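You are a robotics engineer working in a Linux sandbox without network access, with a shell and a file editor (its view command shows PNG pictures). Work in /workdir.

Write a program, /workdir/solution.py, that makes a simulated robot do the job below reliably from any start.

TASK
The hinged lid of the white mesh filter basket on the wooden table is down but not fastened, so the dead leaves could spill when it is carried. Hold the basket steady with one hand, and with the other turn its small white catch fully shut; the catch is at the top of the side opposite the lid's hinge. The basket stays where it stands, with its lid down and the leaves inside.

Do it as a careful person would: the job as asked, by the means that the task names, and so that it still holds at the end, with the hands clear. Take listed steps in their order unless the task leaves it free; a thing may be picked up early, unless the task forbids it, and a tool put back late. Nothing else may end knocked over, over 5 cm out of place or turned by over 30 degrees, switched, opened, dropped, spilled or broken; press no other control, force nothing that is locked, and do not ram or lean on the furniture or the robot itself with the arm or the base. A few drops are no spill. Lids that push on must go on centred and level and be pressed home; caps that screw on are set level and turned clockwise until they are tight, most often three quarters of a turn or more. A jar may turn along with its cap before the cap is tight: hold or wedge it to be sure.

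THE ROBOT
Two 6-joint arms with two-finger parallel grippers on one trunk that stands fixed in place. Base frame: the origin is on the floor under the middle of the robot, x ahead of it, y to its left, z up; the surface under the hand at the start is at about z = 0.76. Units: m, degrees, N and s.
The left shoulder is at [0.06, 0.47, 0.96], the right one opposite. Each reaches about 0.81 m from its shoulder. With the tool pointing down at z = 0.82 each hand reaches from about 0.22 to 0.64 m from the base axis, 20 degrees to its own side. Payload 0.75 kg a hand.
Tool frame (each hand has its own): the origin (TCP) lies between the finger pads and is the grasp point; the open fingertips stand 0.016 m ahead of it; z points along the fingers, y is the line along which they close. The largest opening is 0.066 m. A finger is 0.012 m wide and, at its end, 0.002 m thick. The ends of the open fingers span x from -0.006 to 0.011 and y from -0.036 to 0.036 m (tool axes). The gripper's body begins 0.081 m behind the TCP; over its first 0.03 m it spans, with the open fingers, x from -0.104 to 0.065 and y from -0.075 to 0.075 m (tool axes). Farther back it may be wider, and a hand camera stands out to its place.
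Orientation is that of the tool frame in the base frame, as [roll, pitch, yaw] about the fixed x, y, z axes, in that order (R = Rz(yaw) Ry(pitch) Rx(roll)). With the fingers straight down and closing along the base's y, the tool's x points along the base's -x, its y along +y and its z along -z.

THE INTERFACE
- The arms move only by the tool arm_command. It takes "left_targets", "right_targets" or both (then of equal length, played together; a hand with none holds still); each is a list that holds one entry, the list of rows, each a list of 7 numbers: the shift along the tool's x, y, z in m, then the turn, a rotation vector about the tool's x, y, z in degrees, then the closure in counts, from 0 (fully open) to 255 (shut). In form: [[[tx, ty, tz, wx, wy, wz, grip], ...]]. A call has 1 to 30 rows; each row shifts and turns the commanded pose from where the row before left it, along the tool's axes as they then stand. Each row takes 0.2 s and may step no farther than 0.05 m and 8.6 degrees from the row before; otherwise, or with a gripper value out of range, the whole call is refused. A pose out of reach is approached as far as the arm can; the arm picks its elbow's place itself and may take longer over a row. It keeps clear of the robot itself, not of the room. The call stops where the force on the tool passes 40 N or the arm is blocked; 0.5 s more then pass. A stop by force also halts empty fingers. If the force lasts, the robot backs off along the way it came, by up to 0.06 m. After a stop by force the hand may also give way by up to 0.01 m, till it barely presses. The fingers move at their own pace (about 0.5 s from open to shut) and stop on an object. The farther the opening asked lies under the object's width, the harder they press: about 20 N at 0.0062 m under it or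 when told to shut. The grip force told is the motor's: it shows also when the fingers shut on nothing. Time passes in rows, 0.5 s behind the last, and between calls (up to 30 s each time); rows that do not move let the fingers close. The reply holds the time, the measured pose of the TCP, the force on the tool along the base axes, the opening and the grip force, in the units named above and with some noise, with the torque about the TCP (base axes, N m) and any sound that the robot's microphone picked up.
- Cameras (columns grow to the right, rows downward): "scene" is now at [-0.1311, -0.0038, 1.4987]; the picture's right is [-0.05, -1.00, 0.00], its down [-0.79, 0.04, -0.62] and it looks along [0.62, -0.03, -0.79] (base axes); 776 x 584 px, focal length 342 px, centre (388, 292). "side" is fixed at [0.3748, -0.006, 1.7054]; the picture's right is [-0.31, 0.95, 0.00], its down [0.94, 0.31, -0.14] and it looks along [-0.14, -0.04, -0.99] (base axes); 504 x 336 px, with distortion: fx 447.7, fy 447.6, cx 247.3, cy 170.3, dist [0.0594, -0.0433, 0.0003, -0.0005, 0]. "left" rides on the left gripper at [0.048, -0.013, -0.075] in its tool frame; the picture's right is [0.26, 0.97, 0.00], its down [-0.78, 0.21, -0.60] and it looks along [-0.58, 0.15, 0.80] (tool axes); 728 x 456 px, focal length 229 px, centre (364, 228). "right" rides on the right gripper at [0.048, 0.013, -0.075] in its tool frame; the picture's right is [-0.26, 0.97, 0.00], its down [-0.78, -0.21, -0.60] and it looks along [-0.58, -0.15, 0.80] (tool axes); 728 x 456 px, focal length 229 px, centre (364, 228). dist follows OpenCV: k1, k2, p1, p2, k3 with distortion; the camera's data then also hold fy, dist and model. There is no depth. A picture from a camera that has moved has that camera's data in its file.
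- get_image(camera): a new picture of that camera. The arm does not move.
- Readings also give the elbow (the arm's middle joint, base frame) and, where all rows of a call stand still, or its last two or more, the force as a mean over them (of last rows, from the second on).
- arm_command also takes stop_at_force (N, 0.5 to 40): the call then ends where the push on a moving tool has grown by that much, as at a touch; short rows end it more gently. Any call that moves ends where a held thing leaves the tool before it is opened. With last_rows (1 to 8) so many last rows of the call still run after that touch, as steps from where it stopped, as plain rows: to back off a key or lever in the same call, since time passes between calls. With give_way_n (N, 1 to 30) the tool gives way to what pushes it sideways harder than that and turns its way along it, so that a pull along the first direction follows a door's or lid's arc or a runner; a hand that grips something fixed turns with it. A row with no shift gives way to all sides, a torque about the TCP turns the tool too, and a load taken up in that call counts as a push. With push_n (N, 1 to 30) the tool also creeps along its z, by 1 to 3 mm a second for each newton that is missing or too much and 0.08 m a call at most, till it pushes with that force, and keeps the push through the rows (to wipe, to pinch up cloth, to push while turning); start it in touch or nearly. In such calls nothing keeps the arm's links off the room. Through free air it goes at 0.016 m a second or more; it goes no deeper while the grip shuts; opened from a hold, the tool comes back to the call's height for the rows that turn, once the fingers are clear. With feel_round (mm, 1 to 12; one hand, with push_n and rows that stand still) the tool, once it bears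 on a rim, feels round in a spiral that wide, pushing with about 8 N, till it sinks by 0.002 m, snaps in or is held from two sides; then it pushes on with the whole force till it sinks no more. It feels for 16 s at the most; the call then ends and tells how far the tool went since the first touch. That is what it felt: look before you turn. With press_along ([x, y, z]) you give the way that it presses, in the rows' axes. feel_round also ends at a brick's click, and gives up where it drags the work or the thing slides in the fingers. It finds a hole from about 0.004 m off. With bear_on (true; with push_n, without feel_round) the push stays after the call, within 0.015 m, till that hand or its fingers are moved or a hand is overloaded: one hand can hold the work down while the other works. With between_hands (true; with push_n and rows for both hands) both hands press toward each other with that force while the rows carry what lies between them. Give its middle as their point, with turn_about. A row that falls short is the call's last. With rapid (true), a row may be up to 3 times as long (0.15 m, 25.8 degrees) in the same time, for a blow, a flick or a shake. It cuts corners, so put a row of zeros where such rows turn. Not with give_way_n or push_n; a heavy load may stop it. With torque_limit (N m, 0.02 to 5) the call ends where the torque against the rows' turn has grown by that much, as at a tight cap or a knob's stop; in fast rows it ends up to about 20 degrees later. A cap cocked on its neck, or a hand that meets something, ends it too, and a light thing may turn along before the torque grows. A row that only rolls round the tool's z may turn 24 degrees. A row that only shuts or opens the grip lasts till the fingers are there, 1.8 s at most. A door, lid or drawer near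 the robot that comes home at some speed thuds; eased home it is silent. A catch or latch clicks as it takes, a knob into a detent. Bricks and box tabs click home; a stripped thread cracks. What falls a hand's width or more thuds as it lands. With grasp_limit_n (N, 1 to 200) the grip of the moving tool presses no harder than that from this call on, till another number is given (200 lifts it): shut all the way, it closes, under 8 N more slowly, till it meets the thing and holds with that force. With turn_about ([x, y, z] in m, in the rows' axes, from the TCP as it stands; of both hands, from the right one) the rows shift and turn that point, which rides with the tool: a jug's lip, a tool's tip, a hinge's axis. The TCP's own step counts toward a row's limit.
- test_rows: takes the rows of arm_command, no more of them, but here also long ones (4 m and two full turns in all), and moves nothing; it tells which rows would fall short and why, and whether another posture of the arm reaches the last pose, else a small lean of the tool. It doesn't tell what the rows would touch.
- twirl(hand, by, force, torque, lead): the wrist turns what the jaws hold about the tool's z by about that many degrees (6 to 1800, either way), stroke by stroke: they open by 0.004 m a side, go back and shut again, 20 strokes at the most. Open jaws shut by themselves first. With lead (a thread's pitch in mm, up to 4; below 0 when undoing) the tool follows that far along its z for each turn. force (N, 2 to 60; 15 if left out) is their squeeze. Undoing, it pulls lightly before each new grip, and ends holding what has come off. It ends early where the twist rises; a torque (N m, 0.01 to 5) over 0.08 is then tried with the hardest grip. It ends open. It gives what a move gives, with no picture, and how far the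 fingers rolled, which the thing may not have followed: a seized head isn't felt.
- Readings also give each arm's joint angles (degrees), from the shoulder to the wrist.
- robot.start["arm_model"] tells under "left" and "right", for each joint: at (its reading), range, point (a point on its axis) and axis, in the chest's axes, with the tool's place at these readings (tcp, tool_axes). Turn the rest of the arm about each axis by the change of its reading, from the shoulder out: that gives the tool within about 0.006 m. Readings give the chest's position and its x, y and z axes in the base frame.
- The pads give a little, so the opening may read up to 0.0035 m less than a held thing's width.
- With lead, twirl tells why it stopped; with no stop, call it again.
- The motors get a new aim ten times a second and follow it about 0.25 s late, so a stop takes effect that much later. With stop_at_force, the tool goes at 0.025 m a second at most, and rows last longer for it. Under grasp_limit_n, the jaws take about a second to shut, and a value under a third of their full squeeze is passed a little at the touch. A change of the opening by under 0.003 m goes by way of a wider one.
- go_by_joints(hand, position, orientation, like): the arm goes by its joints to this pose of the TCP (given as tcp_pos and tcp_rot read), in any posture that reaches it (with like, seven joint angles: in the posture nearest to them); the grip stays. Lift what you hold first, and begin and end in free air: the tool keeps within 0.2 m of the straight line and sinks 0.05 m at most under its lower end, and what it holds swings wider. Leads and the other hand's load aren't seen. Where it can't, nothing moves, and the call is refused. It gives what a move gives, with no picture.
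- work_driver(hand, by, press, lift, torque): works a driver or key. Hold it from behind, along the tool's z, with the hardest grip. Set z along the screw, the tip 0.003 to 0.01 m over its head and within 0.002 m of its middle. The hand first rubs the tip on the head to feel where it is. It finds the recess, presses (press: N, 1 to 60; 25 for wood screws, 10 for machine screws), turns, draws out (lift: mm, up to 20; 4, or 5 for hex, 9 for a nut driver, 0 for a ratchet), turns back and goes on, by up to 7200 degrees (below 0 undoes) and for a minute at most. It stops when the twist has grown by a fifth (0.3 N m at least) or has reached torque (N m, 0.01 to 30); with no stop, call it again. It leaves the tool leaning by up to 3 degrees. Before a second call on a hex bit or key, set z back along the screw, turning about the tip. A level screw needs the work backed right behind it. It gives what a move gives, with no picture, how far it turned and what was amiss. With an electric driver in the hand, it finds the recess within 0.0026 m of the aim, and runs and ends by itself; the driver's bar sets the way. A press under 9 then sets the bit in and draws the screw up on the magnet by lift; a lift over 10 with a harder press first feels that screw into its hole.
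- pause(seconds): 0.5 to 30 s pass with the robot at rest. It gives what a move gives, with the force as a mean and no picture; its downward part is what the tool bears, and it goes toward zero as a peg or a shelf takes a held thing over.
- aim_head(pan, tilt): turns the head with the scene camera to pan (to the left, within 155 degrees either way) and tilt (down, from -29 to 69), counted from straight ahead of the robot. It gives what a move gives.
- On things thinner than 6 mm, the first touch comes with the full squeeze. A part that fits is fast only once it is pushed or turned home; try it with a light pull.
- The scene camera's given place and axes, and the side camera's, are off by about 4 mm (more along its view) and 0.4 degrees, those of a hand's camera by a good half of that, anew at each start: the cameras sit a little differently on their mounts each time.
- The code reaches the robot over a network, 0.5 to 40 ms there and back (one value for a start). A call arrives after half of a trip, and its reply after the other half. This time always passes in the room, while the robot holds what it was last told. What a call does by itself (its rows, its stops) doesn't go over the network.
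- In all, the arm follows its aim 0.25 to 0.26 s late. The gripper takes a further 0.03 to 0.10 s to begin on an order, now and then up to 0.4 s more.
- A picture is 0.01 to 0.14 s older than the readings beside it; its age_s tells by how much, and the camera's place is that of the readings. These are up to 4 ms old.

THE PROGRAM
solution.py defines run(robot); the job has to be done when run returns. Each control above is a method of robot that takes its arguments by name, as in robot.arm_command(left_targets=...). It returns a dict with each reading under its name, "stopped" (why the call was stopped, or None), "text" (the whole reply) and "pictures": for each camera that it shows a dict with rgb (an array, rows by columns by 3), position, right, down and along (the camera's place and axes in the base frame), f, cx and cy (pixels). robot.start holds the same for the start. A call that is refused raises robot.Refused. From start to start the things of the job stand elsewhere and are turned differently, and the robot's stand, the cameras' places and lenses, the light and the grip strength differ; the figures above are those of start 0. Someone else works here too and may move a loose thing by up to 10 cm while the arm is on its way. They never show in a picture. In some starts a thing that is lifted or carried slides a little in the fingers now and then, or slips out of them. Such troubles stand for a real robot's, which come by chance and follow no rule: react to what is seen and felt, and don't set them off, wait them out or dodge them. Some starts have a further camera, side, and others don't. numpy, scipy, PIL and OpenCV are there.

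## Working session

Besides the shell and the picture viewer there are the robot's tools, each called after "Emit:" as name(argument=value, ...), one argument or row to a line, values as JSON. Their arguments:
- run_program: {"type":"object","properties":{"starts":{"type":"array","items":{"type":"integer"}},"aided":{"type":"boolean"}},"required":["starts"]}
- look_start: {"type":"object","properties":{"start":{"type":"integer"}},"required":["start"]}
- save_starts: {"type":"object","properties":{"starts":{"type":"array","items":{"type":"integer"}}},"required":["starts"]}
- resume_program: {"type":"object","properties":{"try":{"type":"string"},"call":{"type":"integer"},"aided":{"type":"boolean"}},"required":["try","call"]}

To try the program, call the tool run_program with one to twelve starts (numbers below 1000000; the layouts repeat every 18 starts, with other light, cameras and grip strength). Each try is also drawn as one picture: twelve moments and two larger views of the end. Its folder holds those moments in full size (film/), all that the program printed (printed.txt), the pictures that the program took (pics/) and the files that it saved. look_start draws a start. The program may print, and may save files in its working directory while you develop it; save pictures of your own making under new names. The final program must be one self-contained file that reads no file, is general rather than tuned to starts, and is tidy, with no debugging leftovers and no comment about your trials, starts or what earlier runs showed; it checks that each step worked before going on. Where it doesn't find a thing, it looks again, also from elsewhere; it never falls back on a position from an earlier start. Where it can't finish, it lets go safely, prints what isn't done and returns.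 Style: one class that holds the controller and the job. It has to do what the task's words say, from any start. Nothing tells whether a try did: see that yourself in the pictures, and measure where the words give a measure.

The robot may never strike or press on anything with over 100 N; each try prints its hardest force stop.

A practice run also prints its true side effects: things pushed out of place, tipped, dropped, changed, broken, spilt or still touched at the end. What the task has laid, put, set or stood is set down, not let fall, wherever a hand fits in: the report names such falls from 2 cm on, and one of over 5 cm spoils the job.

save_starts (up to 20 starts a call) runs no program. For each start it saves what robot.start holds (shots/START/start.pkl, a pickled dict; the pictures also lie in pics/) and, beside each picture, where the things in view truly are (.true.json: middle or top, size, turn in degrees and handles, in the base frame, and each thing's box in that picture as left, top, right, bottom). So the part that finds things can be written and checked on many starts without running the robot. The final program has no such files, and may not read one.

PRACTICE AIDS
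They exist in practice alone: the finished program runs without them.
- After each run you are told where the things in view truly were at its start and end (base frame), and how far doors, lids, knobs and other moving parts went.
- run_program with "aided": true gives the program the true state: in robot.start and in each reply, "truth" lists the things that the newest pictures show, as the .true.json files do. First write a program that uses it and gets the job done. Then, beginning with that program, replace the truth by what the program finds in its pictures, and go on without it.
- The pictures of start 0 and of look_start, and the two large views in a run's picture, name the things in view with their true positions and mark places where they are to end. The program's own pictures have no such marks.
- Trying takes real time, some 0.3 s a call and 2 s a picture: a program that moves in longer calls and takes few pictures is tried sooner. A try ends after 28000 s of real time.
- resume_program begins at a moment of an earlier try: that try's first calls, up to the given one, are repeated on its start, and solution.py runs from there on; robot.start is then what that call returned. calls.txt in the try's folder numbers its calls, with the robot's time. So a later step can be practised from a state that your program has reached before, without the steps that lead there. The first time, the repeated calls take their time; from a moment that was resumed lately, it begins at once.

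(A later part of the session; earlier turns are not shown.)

```bash
cd /workdir && wc -l job.py && cat job.py | sed -n 1,400p
```

```text
617 job.py
"""Hold the filter basket by its rim with one hand and turn its catch shut with the other.

Poses are 4 x 4 matrices. The basket's frame has its origin on the catch's pivot at the height of the
lid's top, x pointing from the hinge to the catch and z up. Sizes in the tables are in millimetres.
"""
import cv2
import numpy as np
from numpy.linalg import inv, norm
from scipy.ndimage import map_coordinates
from scipy.spatial.distance import cdist
from scipy.spatial.transform import Rotation

MM = 0.001
UP = np.array([0.0, 0.0, 1.0])
HANDS = ("left", "right")

# The arms. Joints: waist, shoulder, elbow and the three of the wrist, in degrees.
UPPER_ARM, FOREARM, HAND_LENGTH = 0.306, 0.300, 0.200
SHOULDER = {"left": np.array([0.06, 0.47, 0.96]), "right": np.array([0.06, -0.47, 0.96])}
JOINT_RANGE = np.array([(-170, 170), (-85, 76), (28, 160), (-170, 170), (18, 120), (-166, 166)])
# A joint rests beyond its command by its sag, give or take its friction. Second rows: the extra for a level upper arm.
SAG = np.array([(0, 0.70, 0.30, 0, 0.10, 0), (0, 1.30, 0, 0, 0, 0)])
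FRICTION = np.array([(0.15, 0.75, 0.25, 0.16, 0.15, 0.10), (0, 0.55, 0, 0, 0, 0)])

# The gripper, in the tool's frame.
FULL_OPENING = 0.066
FIRM_GRIP, SLACK_GRIP = 14, 2
TIP = np.array([0.0, 0.0, 14.8]) * MM
TIP_SPAN = np.array([-1.1, 8.5]) * MM
FINGER_EDGES = [((-1.1, 0.0, 14.8), (8.5, 0.0, 14.8), 0.2, 0.8, 8),
                ((-19.1, 5.0, -35.0), (-1.1, 0.0, 14.8), 0.0, 0.94, 24),
                ((8.5, 2.6, 14.8), (13.6, 13.2, -10.0), 0.08, 1.0, 16)]
FINGER_PARTS = [[(-1.1, 0, 14.8), (8.5, 0, 14.8), (8.5, 2.6, 14.8), (-19.1, 5, -35), (11, 12, -50), (22.8, 32.8, -58)],
                [(26, 12, -46), (26, 34, -46), (30, 12, -58), (30, 29, -58), (-19.1, 5, -35), (-45, 5, -70), (-25, 60, -70)]]
HAND_SPHERES = np.array([(0, 0, 0, 20), (0, 25, -40, 32), (0, -25, -40, 32), (0, 50, -100, 35), (0, -50, -100, 35),
                         (50, 0, -85, 22), (-75, 0, -110, 40), (0, 0, -110, 40), (0, 0, -155, 42), (0, 0, -200, 48)]) * MM

# The basket. A lid edge: its ends (white side to the left), its height and the stretches that are straight and free.
LID_HEIGHT = 0.9165
LID_MIDDLE = np.array([-87.0, 3.0, 0.0]) * MM
LID_EDGES = [
    ((-166.0, 108.7), (-166.2, -86.3), 0.0, [(.02, .08), (.24, .72), (.86, .97)]),
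    ((-158.4, -86.3), (-158.7, 108.7), 0.0, [(.14, .38), (.62, .86)]),
    ((-7.2, -106.3), (-11.3, 107.7), 0.0, [(.02, .42), (.63, .66), (.87, .98)]),
    ((-19.0, 107.7), (-14.7, -106.3), 0.0, [(.14, .40), (.60, .87)]),
    ((-11.2, 107.2), (-166.7, 108.0), 0.0, [(.03, .97)]),
    ((-166.7, 100.0), (-11.2, 98.9), 0.0, [(.17, .36), (.64, .83)]),
    ((-166.7, -86.1), (-7.2, -107.3), 0.0, [(.03, .42), (.58, .86)]),
    ((-7.2, -99.1), (-166.7, -78.6), 0.0, [(.17, .36), (.64, .83)]),
    ((-93.4, 103.7), (-91.4, -90.3), -2.0, [(.11, .40), (.60, .89)]),
    ((-82.0, -90.3), (-84.1, 103.7), -2.0, [(.11, .40), (.60, .89)]),
    ((-12.7, 4.9), (-162.7, 14.7), -2.0, [(.14, .36), (.64, .86)]),
    ((-162.7, 6.4), (-12.7, -4.4), -2.0, [(.14, .36), (.64, .86)]),
    ((2.6, 41.7), (1.9, 72.7), -0.7, [(.1, .9)]),
    ((-8.7, 39.4), (2.3, 42.4), -0.7, [(.25, .8)]),
    ((1.8, 72.5), (-8.7, 75.9), -0.7, [(.2, .75)]),
]
POSTS, POST_RADIUS, POST_TOP = [(-87.4, -101.9), (-18.9, -111.2)], 5.9, -0.7
# Places on the side rims, each with its outward direction. A pinch there keeps the lid down, as the catch needs.
RIM_SPOTS = [(-125.0, 107.8, 89.7), (-50.0, 107.4, 89.7), (-125.0, -91.6, -97.6), (-52.0, -101.4, -97.6)]
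# The catch is a plate with a fin on it. A face: half its width, its two ends and its height.
CATCH_FACES = [(4.2, -9.0, 19.0, 4.6), (1.35, -9.0, 9.0, 10.3)]
CATCH_SKEW, CATCH_SHUT, OVERTURN = 1.1, 90.0, 14.0


def frame(axes=np.eye(3), origin=(0, 0, 0)):
    pose = np.eye(4)
    pose[:3, :3], pose[:3, 3] = axes, origin
    return pose


def turn(axes, degrees):
    return frame(Rotation.from_euler(axes, degrees, degrees=True).as_matrix())


def shift(*origin):
    return frame(origin=np.ravel(origin))


def twist(six):
    return frame(Rotation.from_rotvec(six[:3]).as_matrix(), six[3:])


def rotvec(pose):
    return Rotation.from_matrix(pose[:3, :3]).as_rotvec()


def place(pose, points):
    return np.asarray(points) @ pose[:3, :3].T + pose[:3, 3]


def heading(degrees):
    return np.array([np.cos(np.radians(degrees)), np.sin(np.radians(degrees)), 0.0])


def bearing(vector):
    return np.degrees(np.arctan2(vector[1], vector[0]))


class Job:
    """The controller of both arms and the job that they do."""

    def __init__(self, robot):
        self.robot = robot
        self.state = robot.start
        self.aim = {hand: self.tool(hand) for hand in HANDS}
        self.adrift = set(HANDS)
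        self.closure = dict.fromkeys(HANDS, 0)
        self.mount = {hand: inv(self.tool(hand)) @ self.camera(robot.start["pictures"][hand]) for hand in HANDS}
        self.lid = self.lid_outline()
        self.basket = None
        self.used = []
        self.seen = {}
        self.lowered = {}

    # ------------------------------------------------------------------ the job

    def run(self):
        for hand in HANDS:
            self.calibrate(hand)
        for _ in range(6):
            done = self.attempt(self.work)
            self.attempt(self.withdraw)
            if done:
                self.attempt(self.report)
                return
        print("Not done: the catch was not seen fully shut.")

    def attempt(self, step):
        try:
            step()
        except (RuntimeError, self.robot.Refused) as trouble:
            print("Setback:", trouble)
            return False
        return True

    def work(self):
        self.park()
        self.basket = self.find_basket()
        holder, hold, turner, stance = self.plan(self.basket)
        self.approach(holder, self.rim_hover(hold))
        self.approach(turner, self.catch_hover(self.over_catch(turner, self.basket, stance, 0)))
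        self.take_hold(holder, hold)
        self.shut_catch(turner, stance, holder)

    def report(self):
        print(f"The catch is shut and the basket stands {self.moved(self.find_basket()) / MM:.0f} mm from where it was found.")

    def moved(self, basket):
        return norm(place(basket, LID_MIDDLE) - place(self.basket, LID_MIDDLE))

    def approach(self, hand, hover):
        """Bring a hand well above its work, and find the lid with its own camera."""
        self.set_grip(hand, 0.044)
        if not self.swing(hand, self.basket @ hover):
            raise RuntimeError(f"the {hand} hand was stopped on its way")
        self.seen[hand] = self.basket
        self.sight(hand, afresh=True)

    def take_hold(self, hand, hold):
        """Pinch the rim, with one finger inside the lid's frame and one on the basket's wall."""
        self.sight(hand, afresh=True)
        self.guide(hand, shift(0.03 * UP) @ hold, 2.5 * MM)
        self.lowered[hand] = 0.044
        self.guide(hand, hold, 1.5 * MM)
        self.set_grip(hand, 0.028)
        self.heave(hand, -0.001)
        self.set_grip(hand, 0)
        self.check_hold(hand)

    def check_hold(self, hand):
        if not 0.011 < self.opening(hand) < 0.023 or self.state[hand + "_finger_force"] < 4:
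            raise RuntimeError("the fingers are not on the basket's rim")

    def shut_catch(self, hand, stance, holder):
        angle = self.read_catch(hand, stance, 0)
        for _ in range(5):
            if angle >= CATCH_SHUT - 1:
                break
            self.check_hold(holder)
            self.turn_catch(hand, stance, max(angle, 0))
            self.release(hand, 0.025)
            angle = self.read_catch(hand, stance, CATCH_SHUT)
        if angle < CATCH_SHUT - 3:
            raise RuntimeError(f"the catch stays at {angle:.0f} degrees")

    def turn_catch(self, hand, stance, angle):
        """Fork the fin, rest the fingertips on the plate and roll a little past the catch's stop."""
        angles = np.linspace(angle, CATCH_SHUT + OVERTURN, 2 + int((CATCH_SHUT - angle) / 15))
        grips = [self.over_catch(hand, self.seen[hand], stance, step) for step in angles]
        self.set_grip(hand, 0.011)
        self.guide(hand, shift(0.012 * UP) @ grips[0], 1.5 * MM)
        self.lowered[hand] = 0.008
        self.guide(hand, grips[0], 1.2 * MM)
        seat = np.inf
        for before, after in zip(grips, grips[1:]):
            # Leaning fingertips come off the plate as they roll, and have to be set down again.
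            if place(before, TIP)[2] < seat - 0.5 * MM:
                seat = place(before, TIP)[2]
                self.set_grip(hand, 0.0055)
                self.heave(hand, -0.005)
                self.set_grip(hand, 0.0013)
            rolled = self.aim[hand] @ turn("z", np.degrees(rotvec(inv(before) @ after)[2]))
            if self.opening(hand) < 0.002 or not self.play(hand, self.line(self.aim[hand], rolled, angle=5)):
                break
        # The catch springs back from its stop unless the squeeze and the push are taken off first.
        self.play(hand, [self.aim[hand]] * 2, grasp_limit_n=SLACK_GRIP)
        self.heave(hand, 0.0005)

    def read_catch(self, hand, stance, angle):
        """Look at the catch from above, from another side if it does not show clearly."""
        self.set_grip(hand, 0.03)
        for look in (angle, 45, CATCH_SHUT - angle):
            hover = self.catch_hover(self.over_catch(hand, self.seen[hand], stance, look), 0.055)
            self.settle(hand, self.seen[hand] @ hover, 4 * MM)
            self.sight(hand, afresh=True)
            found, score = self.catch_angle(*self.view)
            if score > 0.33:
                return found
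        raise RuntimeError("the catch cannot be made out")

    def release(self, hand, height):
        """Open the fingers no more than needed, so that they drag nothing along, and lift them straight."""
        self.set_grip(hand, max(self.lowered[hand], self.opening(hand) + 0.0015), SLACK_GRIP)
        for _ in range(3):
            if self.heave(hand, height):
                break
        del self.lowered[hand]

    def withdraw(self):
        for hand in reversed(list(self.lowered)):
            self.release(hand, 0.07)
        self.park()

    def park(self, height=1.08, aside=0.3):
        for hand in HANDS:
            goal = shift(0.3, np.copysign(aside, SHOULDER[hand][1]), height) @ turn("y", 180)
            if norm(self.aim[hand][:3, 3] - goal[:3, 3]) > 0.02:
                self.heave(hand, max(0.0, LID_HEIGHT + 0.09 - self.tool(hand)[2, 3]))
                self.swing(hand, goal)
            self.anchor(hand)

    # ------------------------------------------------------------------ choosing the grips

    def plan(self, basket):
        """Choose which hand holds where and how the other stands over the catch, preferring grips not yet used."""
        plans = []
        for turner, holder in (HANDS, HANDS[::-1]):
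            holds = list(self.holds(holder, basket))
            for turn_cost, a, stance in self.stances(turner, basket):
                for hold_cost, b, hold, spot in holds:
                    gap = (cdist(a[:, :3], b[:, :3]) - a[:, 3:] - b[:, 3]).min()
                    if gap > 0.02:
                        grips = [(holder, spot), (turner, stance[:2])]
                        crowding, repeats = (max(0, 0.07 - gap) / 0.02) ** 2, sum(map(self.used.count, grips))
                        plans.append((turn_cost + hold_cost + crowding + 2 * repeats, grips, (holder, hold, turner, stance)))
        if not plans:
            raise RuntimeError("the two hands cannot both reach the basket")
        _, grips, choice = min(plans, key=lambda plan: plan[0])
        self.used += grips
        return choice

    def stances(self, hand, basket):
        for stance in [(flip, swerve, least) for flip in (1, -1) for swerve in (0, -25, 25) for least in (0, 10, 20)]:
            grips = [self.over_catch(hand, basket, stance, angle) for angle in (0, 35, 70, CATCH_SHUT + OVERTURN)]
            poses = [basket @ pose for pose in grips + [self.catch_hover(grips[0]), self.catch_hover(grips[-1])]]
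            cost, spheres = self.survey(hand, poses)
            lean = np.degrees(np.arccos(min(1.0, -grips[0][2, 2])))
            if cost < np.inf:
                yield cost + (lean / 10) ** 2 - 2 * grips[0][2, 0], spheres, stance

    def holds(self, hand, basket):
        for x, y, outward in RIM_SPOTS:
            rim = shift(x * MM, y * MM, 0) @ turn("z", outward) @ shift(-0.0045, 0, -0.012) @ turn("y", 215)
            for roll in (90, -90):
                for skew in (0, -12, 12, -24, 24):
                    hold = rim @ turn("z", roll) @ turn("y", skew) @ shift(-TIP - [TIP_SPAN.mean(), 0, 0])
                    cost, spheres = self.survey(hand, [basket @ hold, basket @ self.rim_hover(hold)])
                    if cost < np.inf:
                        yield cost + (skew / 15) ** 2, spheres, hold, (x, y)

    def survey(self, hand, poses):
        """The cost of these poses (near limits, or far out among other things) and spheres that cover the arm."""
        joints = np.array([self.joints(hand, pose) for pose in poses])
        margins = np.minimum(joints - JOINT_RANGE[:, 0], JOINT_RANGE[:, 1] - joints)
        if margins.min() < 0 or np.ptp(joints, axis=0).max() > 150:
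            return np.inf, None
        spheres = []
        for pose, (waist, shoulder, *_) in zip(poses, joints):
            elbow = place(shift(SHOULDER[hand]) @ turn("ZY", [waist, shoulder]), UPPER_ARM * UP)
            centres = place(pose, HAND_SPHERES[:, :3])
            spheres += [*np.c_[centres, HAND_SPHERES[:, 3]]]
            spheres += [np.r_[centres[-1] + s * (elbow - centres[-1]), 0.045] for s in (0.2, 0.4, 0.6, 0.8)]
        x, y, _, radius = np.transpose(spheres)
        far_out = (np.minimum(x - 0.56, np.abs(y) - 0.18) + radius).max()
        return (max(0, 20 - margins.min()) / 10) ** 2 + (max(0, far_out) / 0.015) ** 2, np.array(spheres)

    def over_catch(self, hand, basket, stance, angle):
        """The grip on the fin at this angle, leaning no more than it takes to keep the elbow bent."""
        flip, swerve, least = stance
        toward = bearing(place(inv(basket), SHOULDER[hand])) + swerve
        for lean in range(least, 52):
            upright = turn("yz", [lean, toward]) @ turn("y", 180)
            if self.joints(hand, basket @ shift(0.007 * UP) @ upright @ shift(-TIP))[2] > max(34, 50 - 0.5 * lean):
                break
        down = upright[:3, 2]
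        across = flip * np.cross(down, heading(90 + CATCH_SKEW + angle))
        across /= norm(across)
        along = np.cross(across, down)
        height = (5.8 + 3 * abs(across[2])) * MM - (TIP_SPAN * along[2]).min()
        return frame(np.transpose([along, across, down]), height * UP) @ shift(-TIP)

    @staticmethod
    def catch_hover(grip, distance=0.075):
        return grip @ shift(0, 0, -distance)

    @staticmethod
    def rim_hover(hold):
        return shift(0.05 * UP) @ hold @ shift(0, 0, -0.035)

    # ------------------------------------------------------------------ moving the arms

    def tool(self, hand):
        return shift(self.state[hand + "_tcp_pos"]) @ turn("xyz", self.state[hand + "_tcp_rot"])

    def opening(self, hand):
        return self.state[hand + "_gripper_width"]

    @staticmethod
    def joints(hand, pose):
        wrist = pose[:3, 3] - HAND_LENGTH * pose[:3, 2] - SHOULDER[hand]
        elbow = np.arccos(np.clip((wrist @ wrist - UPPER_ARM ** 2 - FOREARM ** 2) / (2 * UPPER_ARM * FOREARM), -1, 1))
        waist = np.arctan2(wrist[1], wrist[0])
        shoulder = (np.arctan2(np.hypot(*wrist[:2]), wrist[2])
                    - np.arctan2(FOREARM * np.sin(elbow), UPPER_ARM + FOREARM * np.cos(elbow)))
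        hand_turn = Rotation.from_euler("ZY", [waist, shoulder + elbow]).inv() * Rotation.from_matrix(pose[:3, :3])
        return np.degrees([waist, shoulder, elbow, *hand_turn.as_euler("ZYZ")])

    @staticmethod
    def pose_of(hand, joints):
        return (shift(SHOULDER[hand]) @ turn("ZY", joints[:2]) @ shift(0, 0, UPPER_ARM) @ turn("y", joints[2])
                @ shift(0, 0, FOREARM) @ turn("ZYZ", joints[3:]) @ shift(0, 0, HAND_LENGTH))

    @staticmethod
    def line(start, goal, step=0.025, angle=7.0):
        spin, way = rotvec(inv(start) @ goal), goal[:3, 3] - start[:3, 3]
        count = int(np.ceil(max(1, norm(way) / step, np.degrees(norm(spin)) / angle)))
        return [shift(way * s) @ start @ twist(np.r_[spin * s, 0, 0, 0]) for s in np.arange(1, count + 1) / count]

    def take(self, reply):
        """Take in the readings after a move; False if it was stopped, which resets both commanded poses."""
        self.state = reply
        if reply["stopped"]:
            self.aim, self.adrift = {hand: self.tool(hand) for hand in HANDS}, set(HANDS)
        return not reply["stopped"]

    def play(self, hand, poses, **options):
        """Command these poses one after another; False if the arm was stopped."""
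        for first in range(0, len(poses), 30):
            part = poses[first:first + 30]
            steps = [inv(before) @ after for before, after in zip([self.aim[hand]] + part, part)]
            rows = [[*step[:3, 3].tolist(), *np.degrees(rotvec(step)).tolist(), self.closure[hand]] for step in steps]
            if not self.take(self.robot.arm_command(**{hand + "_targets": [rows]}, **options)):
                return False
            self.aim[hand] = part[-1]
        return True

    def anchor(self, hand):
        """Rows are steps from the commanded pose, known only roughly at first and after a stop: set it outright."""
        if hand in self.adrift and hand not in self.lowered:
            self.adrift.remove(hand)
            angles = Rotation.from_matrix(self.aim[hand][:3, :3]).as_euler("xyz", degrees=True)
            self.take(self.robot.go_by_joints(hand=hand, position=self.aim[hand][:3, 3].tolist(),
                                              orientation=angles.tolist(), like=list(self.state[hand + "_joint angles"])))

    def set_grip(self, hand, opening, force=FIRM_GRIP):
        self.closure[hand] = max(0, round(255 * (1 - opening / FULL_OPENING)))
        return self.play(hand, [self.aim[hand]], grasp_limit_n=force)

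    def swing(self, hand, goal):
        """Go a long way by the joints, easing in and out."""
        start, end = self.joints(hand, self.aim[hand]), self.joints(hand, goal)
        for count in range(3, 200, 2):
            shares = (1 - np.cos(np.pi * np.arange(count + 1) / count)) / 2
            poses = [self.pose_of(hand, start + (end - start) * share) for share in shares]
            if all(len(self.line(before, after, 0.028, 8)) == 1 for before, after in zip(poses, poses[1:])):
                break
        return self.play(hand, poses[1:])

    def softness(self, hand, joints):
        """Each joint's sag and friction. A commanded pose that was reset to the measured one has the sag in it."""
        load = np.array([1, np.sin(np.radians(joints[1]))])
        return load @ SAG * (hand not in self.adrift), load @ FRICTION

    def heave(self, hand, height):
        """Raise or lower the fingertips straight, by the shoulder alone."""
        now, order = self.joints(hand, self.tool(hand)), self.joints(hand, self.aim[hand])
        reach = norm((place(self.tool(hand), TIP) - SHOULDER[hand])[:2])
        sag, friction = self.softness(hand, now)
        order[1] = now[1] - sag[1] - np.sign(height) * friction[1] - np.degrees(height / reach)
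```

```bash
cd /workdir && cat job.py | sed -n 400,900p
```

```text
        order[1] = now[1] - sag[1] - np.sign(height) * friction[1] - np.degrees(height / reach)
        return self.play(hand, self.line(self.aim[hand], self.pose_of(hand, order), 0.008))

    def settle(self, hand, goal, tolerance):
        """Bring the fingertips to the goal by the readings, making up for each joint's sag and friction."""
        self.anchor(hand)
        goal_tip = place(goal, TIP)
        for _ in range(8):
            pose = self.tool(hand)
            if norm(place(pose, TIP) - goal_tip) < tolerance and np.degrees(norm(rotvec(inv(pose) @ goal))) < 2.5:
                return
            now, want = self.joints(hand, pose), self.joints(hand, goal)
            if abs(want[1] - now[1]) < 0.6:
                # The shoulder sticks too much for small steps, so waist, elbow and wrist take them.
                want[1], fine = now[1], [0, 2, 4]
                for _ in range(2):
                    tip = place(self.pose_of(hand, want), TIP)
                    slopes = [place(self.pose_of(hand, want + 0.1 * np.eye(6)[j]), TIP) - tip for j in fine]
                    want[fine] += 0.1 * np.linalg.lstsq(np.transpose(slopes), goal_tip - tip, rcond=0.05)[0]
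            sag, friction = self.softness(hand, want)
            way, held = want - now, self.joints(hand, self.aim[hand]) + sag - now
            lag = np.where(held * way > 0, np.clip(np.abs(held), 0.8 * friction, 2.5 * friction), friction)
            lead = np.where(np.abs(way) > 0.04, np.sign(way) * lag, 0.5 * held)
            taut, order = self.pose_of(hand, now - sag + 0.8 * lead), self.pose_of(hand, want - sag + lead)
            if not self.play(hand, self.line(self.aim[hand], taut) + self.line(taut, order, 0.008, 5) + [order] * 2):
                return

    def guide(self, hand, target, tolerance):
        """Bring a hand to a pose in the basket's frame, checked by its own camera."""
        for leeway in (1, 1, 1, 1.3, 1.6, 2):
            self.settle(hand, self.seen[hand] @ target, 0.6 * tolerance)
            if norm(place(self.sight(hand), TIP) - place(target, TIP)) < leeway * tolerance:
                return
        raise RuntimeError(f"the {hand} hand does not get to its place")

    # ------------------------------------------------------------------ seeing

    def calibrate(self, hand):
        """Find from the outline of the open fingers where the hand's camera really sits."""
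        points, tangents = [], []
        for side in (1, -1):
            for start, end, low, high, count in FINGER_EDGES:
                start, end = ((np.array(p) * MM + [0, self.opening(hand) / 2, 0]) * [1, side, 1] for p in (start, end))
                points += [start + s * (end - start) for s in np.linspace(low, high, count)]
                tangents += [-side * (end - start) / norm(end - start)] * count
        picture = self.prepare(self.robot.start["pictures"][hand])
        pose, matched, _ = self.fit(picture, inv(self.mount[hand]), (np.array(points), np.array(tangents)),
                                    (24, 16, 10, 6, 3, 2), (0.1, 3 * MM), dark=True)
        if matched > 0.6 * len(points):
            self.mount[hand] = inv(pose)

    def find_basket(self):
        """The basket's pose from the scene camera; if need be with the hands and the head elsewhere."""
        pan, tilt = self.robot.start["head pan, tilt"]
        for look in (None, (pan, tilt), (pan + 20, tilt - 5), (pan - 20, tilt - 5)):
            if look:
                self.park(1.15, 0.4)
                self.state = self.robot.aim_head(pan=look[0], tilt=look[1])
            picture = self.snap("scene")
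            camera = self.camera(picture)
            hits = self.search(picture, inv(camera) @ shift(0.5, 0, LID_HEIGHT), (0.35, 0.45), range(0, 360, 3))
            pose, matched, _ = max((self.fit(picture, hit, self.lid, (3, 2, 2, 2), (0.4, 5 * MM)) for hit in hits[:8]),
                                   key=lambda fit: fit[1])
            if matched > 0.8 * len(self.lid[0]):
                pose = camera @ pose
                return shift(*pose[:2, 3], LID_HEIGHT) @ turn("z", bearing(pose[:3, 0]))
        raise RuntimeError("no basket with its lid down is to be seen")

    def sight(self, hand, afresh=False):
        """Update where the basket lies for this hand's readings; gives the hand's pose in the basket's frame."""
        picture = self.snap(hand)
        camera = self.tool(hand) @ self.mount[hand]
        pose = inv(camera) @ self.seen[hand]
        if afresh:
            hits = [hit for lift in (-0.012, 0, 0.012) for hit in
                    self.search(picture, pose @ shift(LID_MIDDLE + lift * UP), (0.12, 0.12), range(-12, 13, 3))[:2]]
            pose = max((self.fit(picture, hit, self.lid, (9, 7, 5, 4, 3, 2, 2), (3, 0.015)) for hit in hits + [pose]),
                       key=lambda fit: fit[1])[0]
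        pose, matched, visible = self.fit(picture, pose, self.lid, (2, 2) if afresh else (9, 7, 5, 4, 3, 2, 2), (0.3, MM))
        if matched < (max(110, 0.75 * visible) if afresh else max(40, 0.55 * visible)):
            raise RuntimeError(f"the {hand} hand does not see the lid where it should be")
        self.seen[hand], self.view = camera @ pose, (picture, pose)
        if self.moved(self.seen[hand]) > 0.045:
            raise RuntimeError("the basket has been moved")
        return inv(self.mount[hand] @ pose)

    def catch_angle(self, picture, pose):
        """The angle at which the catch's outline is most clearly lighter than its surroundings, and how clearly."""
        points, outward = [], []
        for half, back, front, height in CATCH_FACES:
            for side, end in ((-1, back), (1, front)):
                sides = [(side * half, y, height) for y in np.arange(back + 1, front - 0.5)]
                ends = [(x, end, height) for x in np.arange(0.8 - half, half - 0.5)]
                points += sides + ends
                outward += [(side, 0, 0)] * len(sides) + [(0, side, 0)] * len(ends)
        points, outward = np.array(points) * MM, np.array(outward) * 0.6 * MM
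        slips = np.array([[(x, y, 0)] for x in np.linspace(-1.5, 1.5, 9) for y in np.linspace(-1.5, 1.5, 9)]) * MM
        image = np.log(cv2.GaussianBlur(np.min(picture["rgb"], 2).astype(np.float32), (0, 0), 0.5) + 10)
        scores = {}
        for angle in range(-4, 97):
            inside, outside = (
                map_coordinates(image, self.pixels(picture, pose, place(turn("z", angle + CATCH_SKEW), at) + slips).T[::-1],
                                order=1) for at in (points - outward, points + outward))
            scores[angle] = np.tanh((inside - outside) / 0.2).mean(0).max()
        return max(scores.items(), key=lambda item: item[1])

    def snap(self, name):
        picture = self.prepare(self.robot.get_image(camera=name)["pictures"][name])
        if name in HANDS:
            for part in FINGER_PARTS:
                for side in (1, -1):
                    corners = (np.array(part) * MM + [0, self.opening(name) / 2, 0]) * [1, side, 1]
                    at = self.pixels(picture, inv(self.mount[name]), corners)
                    cv2.fillConvexPoly(picture["clear"], cv2.convexHull(np.round(at).astype(np.int32)), 0)
        picture["clear"] = cv2.erode(picture["clear"], np.ones((7, 7)))
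        return picture

    @staticmethod
    def prepare(picture):
        white, light = (cv2.GaussianBlur(pick(picture["rgb"], 2).astype(np.float32), (0, 0), 0.7) for pick in (np.min, np.max))
        dark = cv2.morphologyEx((light < 50).astype(np.uint8), cv2.MORPH_OPEN, np.ones((9, 9)))
        return dict(picture, white=white, light=light, clear=1 - dark)

    @staticmethod
    def camera(picture):
        axes = np.transpose([picture["right"], picture["down"], picture["along"]])
        return frame(Rotation.from_matrix(axes).as_matrix(), picture["position"])

    @staticmethod
    def pixels(picture, pose, points):
        points = place(pose, points)
        centre = np.array([picture["cx"], picture["cy"]]) - 0.5
        return picture["f"] * points[..., :2] / np.maximum(points[..., 2:], 0.005) + centre

    @staticmethod
    def lid_outline():
        points, tangents = [], []
        for start, end, height, stretches in LID_EDGES:
            start, way = np.array([*start, height]), np.array([*np.subtract(end, start), 0])
            for low, high in stretches:
                shares = np.linspace(low, high, max(2, int((high - low) * norm(way) / 2.5)))
                points += [start + share * way for share in shares]
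                tangents += [way / norm(way)] * len(shares)
        for x, y in POSTS:
            for angle in range(143, 390, 30):
                points.append([x, y, POST_TOP] + POST_RADIUS * heading(angle))
                tangents.append(heading(angle + 90))
        return np.array(points) * MM, np.array(tangents)

    def search(self, picture, plane, span, yaws):
        """Likely poses of the lid about this plane's origin, the best for each yaw, by matching its white bars."""
        cell, half = 2 * MM, 0.15
        x, y = np.meshgrid(*(np.arange(-side - half, side + half, cell) for side in span))
        at = self.pixels(picture, plane, np.stack([x, y, 0 * x], -1)).clip(-9, 4000).astype(np.float32)
        flat = cv2.GaussianBlur(cv2.remap(picture["white"], at, None, cv2.INTER_LINEAR), (0, 0), 0.8)
        clear = cv2.erode(cv2.remap(picture["clear"], at, None, cv2.INTER_NEAREST), np.ones((3, 3))).astype(np.float32)
        mean = cv2.blur(flat * clear, (13, 13)) / (cv2.blur(clear, (13, 13)) + 1e-3)
        ridges = np.clip(flat - mean, -40, 40) * clear
        points, tangents = self.lid
        hits = []
        for yaw in yaws:
            centred = turn("z", yaw) @ shift(-LID_MIDDLE)
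            pattern = np.zeros((int(2 * half / cell),) * 2, np.float32)
            for sign in (1, -1):
                beside = place(centred, points + sign * 4 * MM * np.cross(UP, tangents))
                column, row = np.round((beside[:, :2] + half) / cell).astype(int).T
                np.add.at(pattern, (row, column), sign)
            _, score, _, spot = cv2.minMaxLoc(cv2.matchTemplate(ridges, pattern, cv2.TM_CCORR))
            hits.append((score, plane @ shift(*(cell * np.array(spot) - span), 0) @ centred))
        return [pose for _, pose in sorted(hits, key=lambda hit: -hit[0])]

    def edges(self, picture, pose, outline, reach, dark):
        """For each point of an outline, the edge of a white (or dark) thing within so many pixels across it."""
        points, tangents = outline
        at = self.pixels(picture, pose, points)
        along = self.pixels(picture, pose, points + MM * tangents) - at
        normals = np.c_[-along[:, 1], along[:, 0]] / (norm(along, axis=1, keepdims=True) + 1e-9)
        steps = np.arange(-reach - 2, reach + 2.01, 0.5)
        grid = at[:, None] + steps[None, :, None] * normals[:, None]
        profile = map_coordinates(picture["light" if dark else "white"], [grid[..., 1], grid[..., 0]], order=1, mode="nearest")
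        inner, outer = profile[:, :-4], profile[:, 4:]
        height, width = picture["clear"].shape
        visible = ((at > 4) & (at < [width - 5, height - 5])).all(1)
        if dark:
            drop = outer - inner
            merit = drop / (inner + 10) ** 2 * (outer > 60)
        else:
            drop = inner - outer
            merit = drop * (inner / inner.max(1, keepdims=True).clip(1)) ** 3
            visible &= map_coordinates(picture["clear"], at.T[::-1], order=0) > 0
        row, best = np.arange(len(at)), merit[:, 1:-1].argmax(1) + 1
        for _ in range(3):
            best = (best + np.argmax([drop[row, best + k] for k in (-1, 0, 1)], 0) - 1).clip(1, drop.shape[1] - 2)
        before, peak, after = (drop[row, best + k] for k in (-1, 0, 1))
        offset = steps[best + 2] + 0.5 * np.clip(0.5 * (before - after) / np.minimum(before - 2 * peak + after, -1e-3), -1, 1)
        return at + offset[:, None] * normals, normals, visible & (peak > 10) & (np.abs(offset) < reach), visible

    def fit(self, picture, pose, outline, reaches, slack, dark=False):
        """Refine an outline's pose in the camera's frame; also gives how many points match and how many show."""
        stiffness = 1 / np.repeat([np.radians(slack[0]), slack[1]], 3) ** 2
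        change = np.zeros(6)

        def errors(six):
            return ((self.pixels(picture, pose @ twist(six), outline[0]) - found) * normals).sum(1)

        for reach in reaches:
            found, normals, good, visible = self.edges(picture, pose @ twist(change), outline, reach, dark)
            for _ in range(4):
                error = errors(change)
                slopes = np.transpose([(errors(change + 1e-5 * axis) - error) / 1e-5 for axis in np.eye(6)])
                trust = good / (1 + (error / max(0.4, reach / 4)) ** 2)
                change -= np.linalg.solve(slopes.T @ (slopes * trust[:, None]) + np.diag(stiffness),
                                          slopes.T @ (trust * error) + stiffness * change)
        return pose @ twist(change), int((good & (np.abs(errors(change)) < 1)).sum()), int(visible.sum())


def run(robot):
    Job(robot).run()
```

```bash
cd /workdir && cp job.py solution.py && python -c "import ast;ast.parse(open('solution.py').read());print('ok')" && ls runs | tail -8
```

```text
ok
028_start31
028_start67
028_start8
029_start10
029_start13
029_start31
029_start67
029_start8
```

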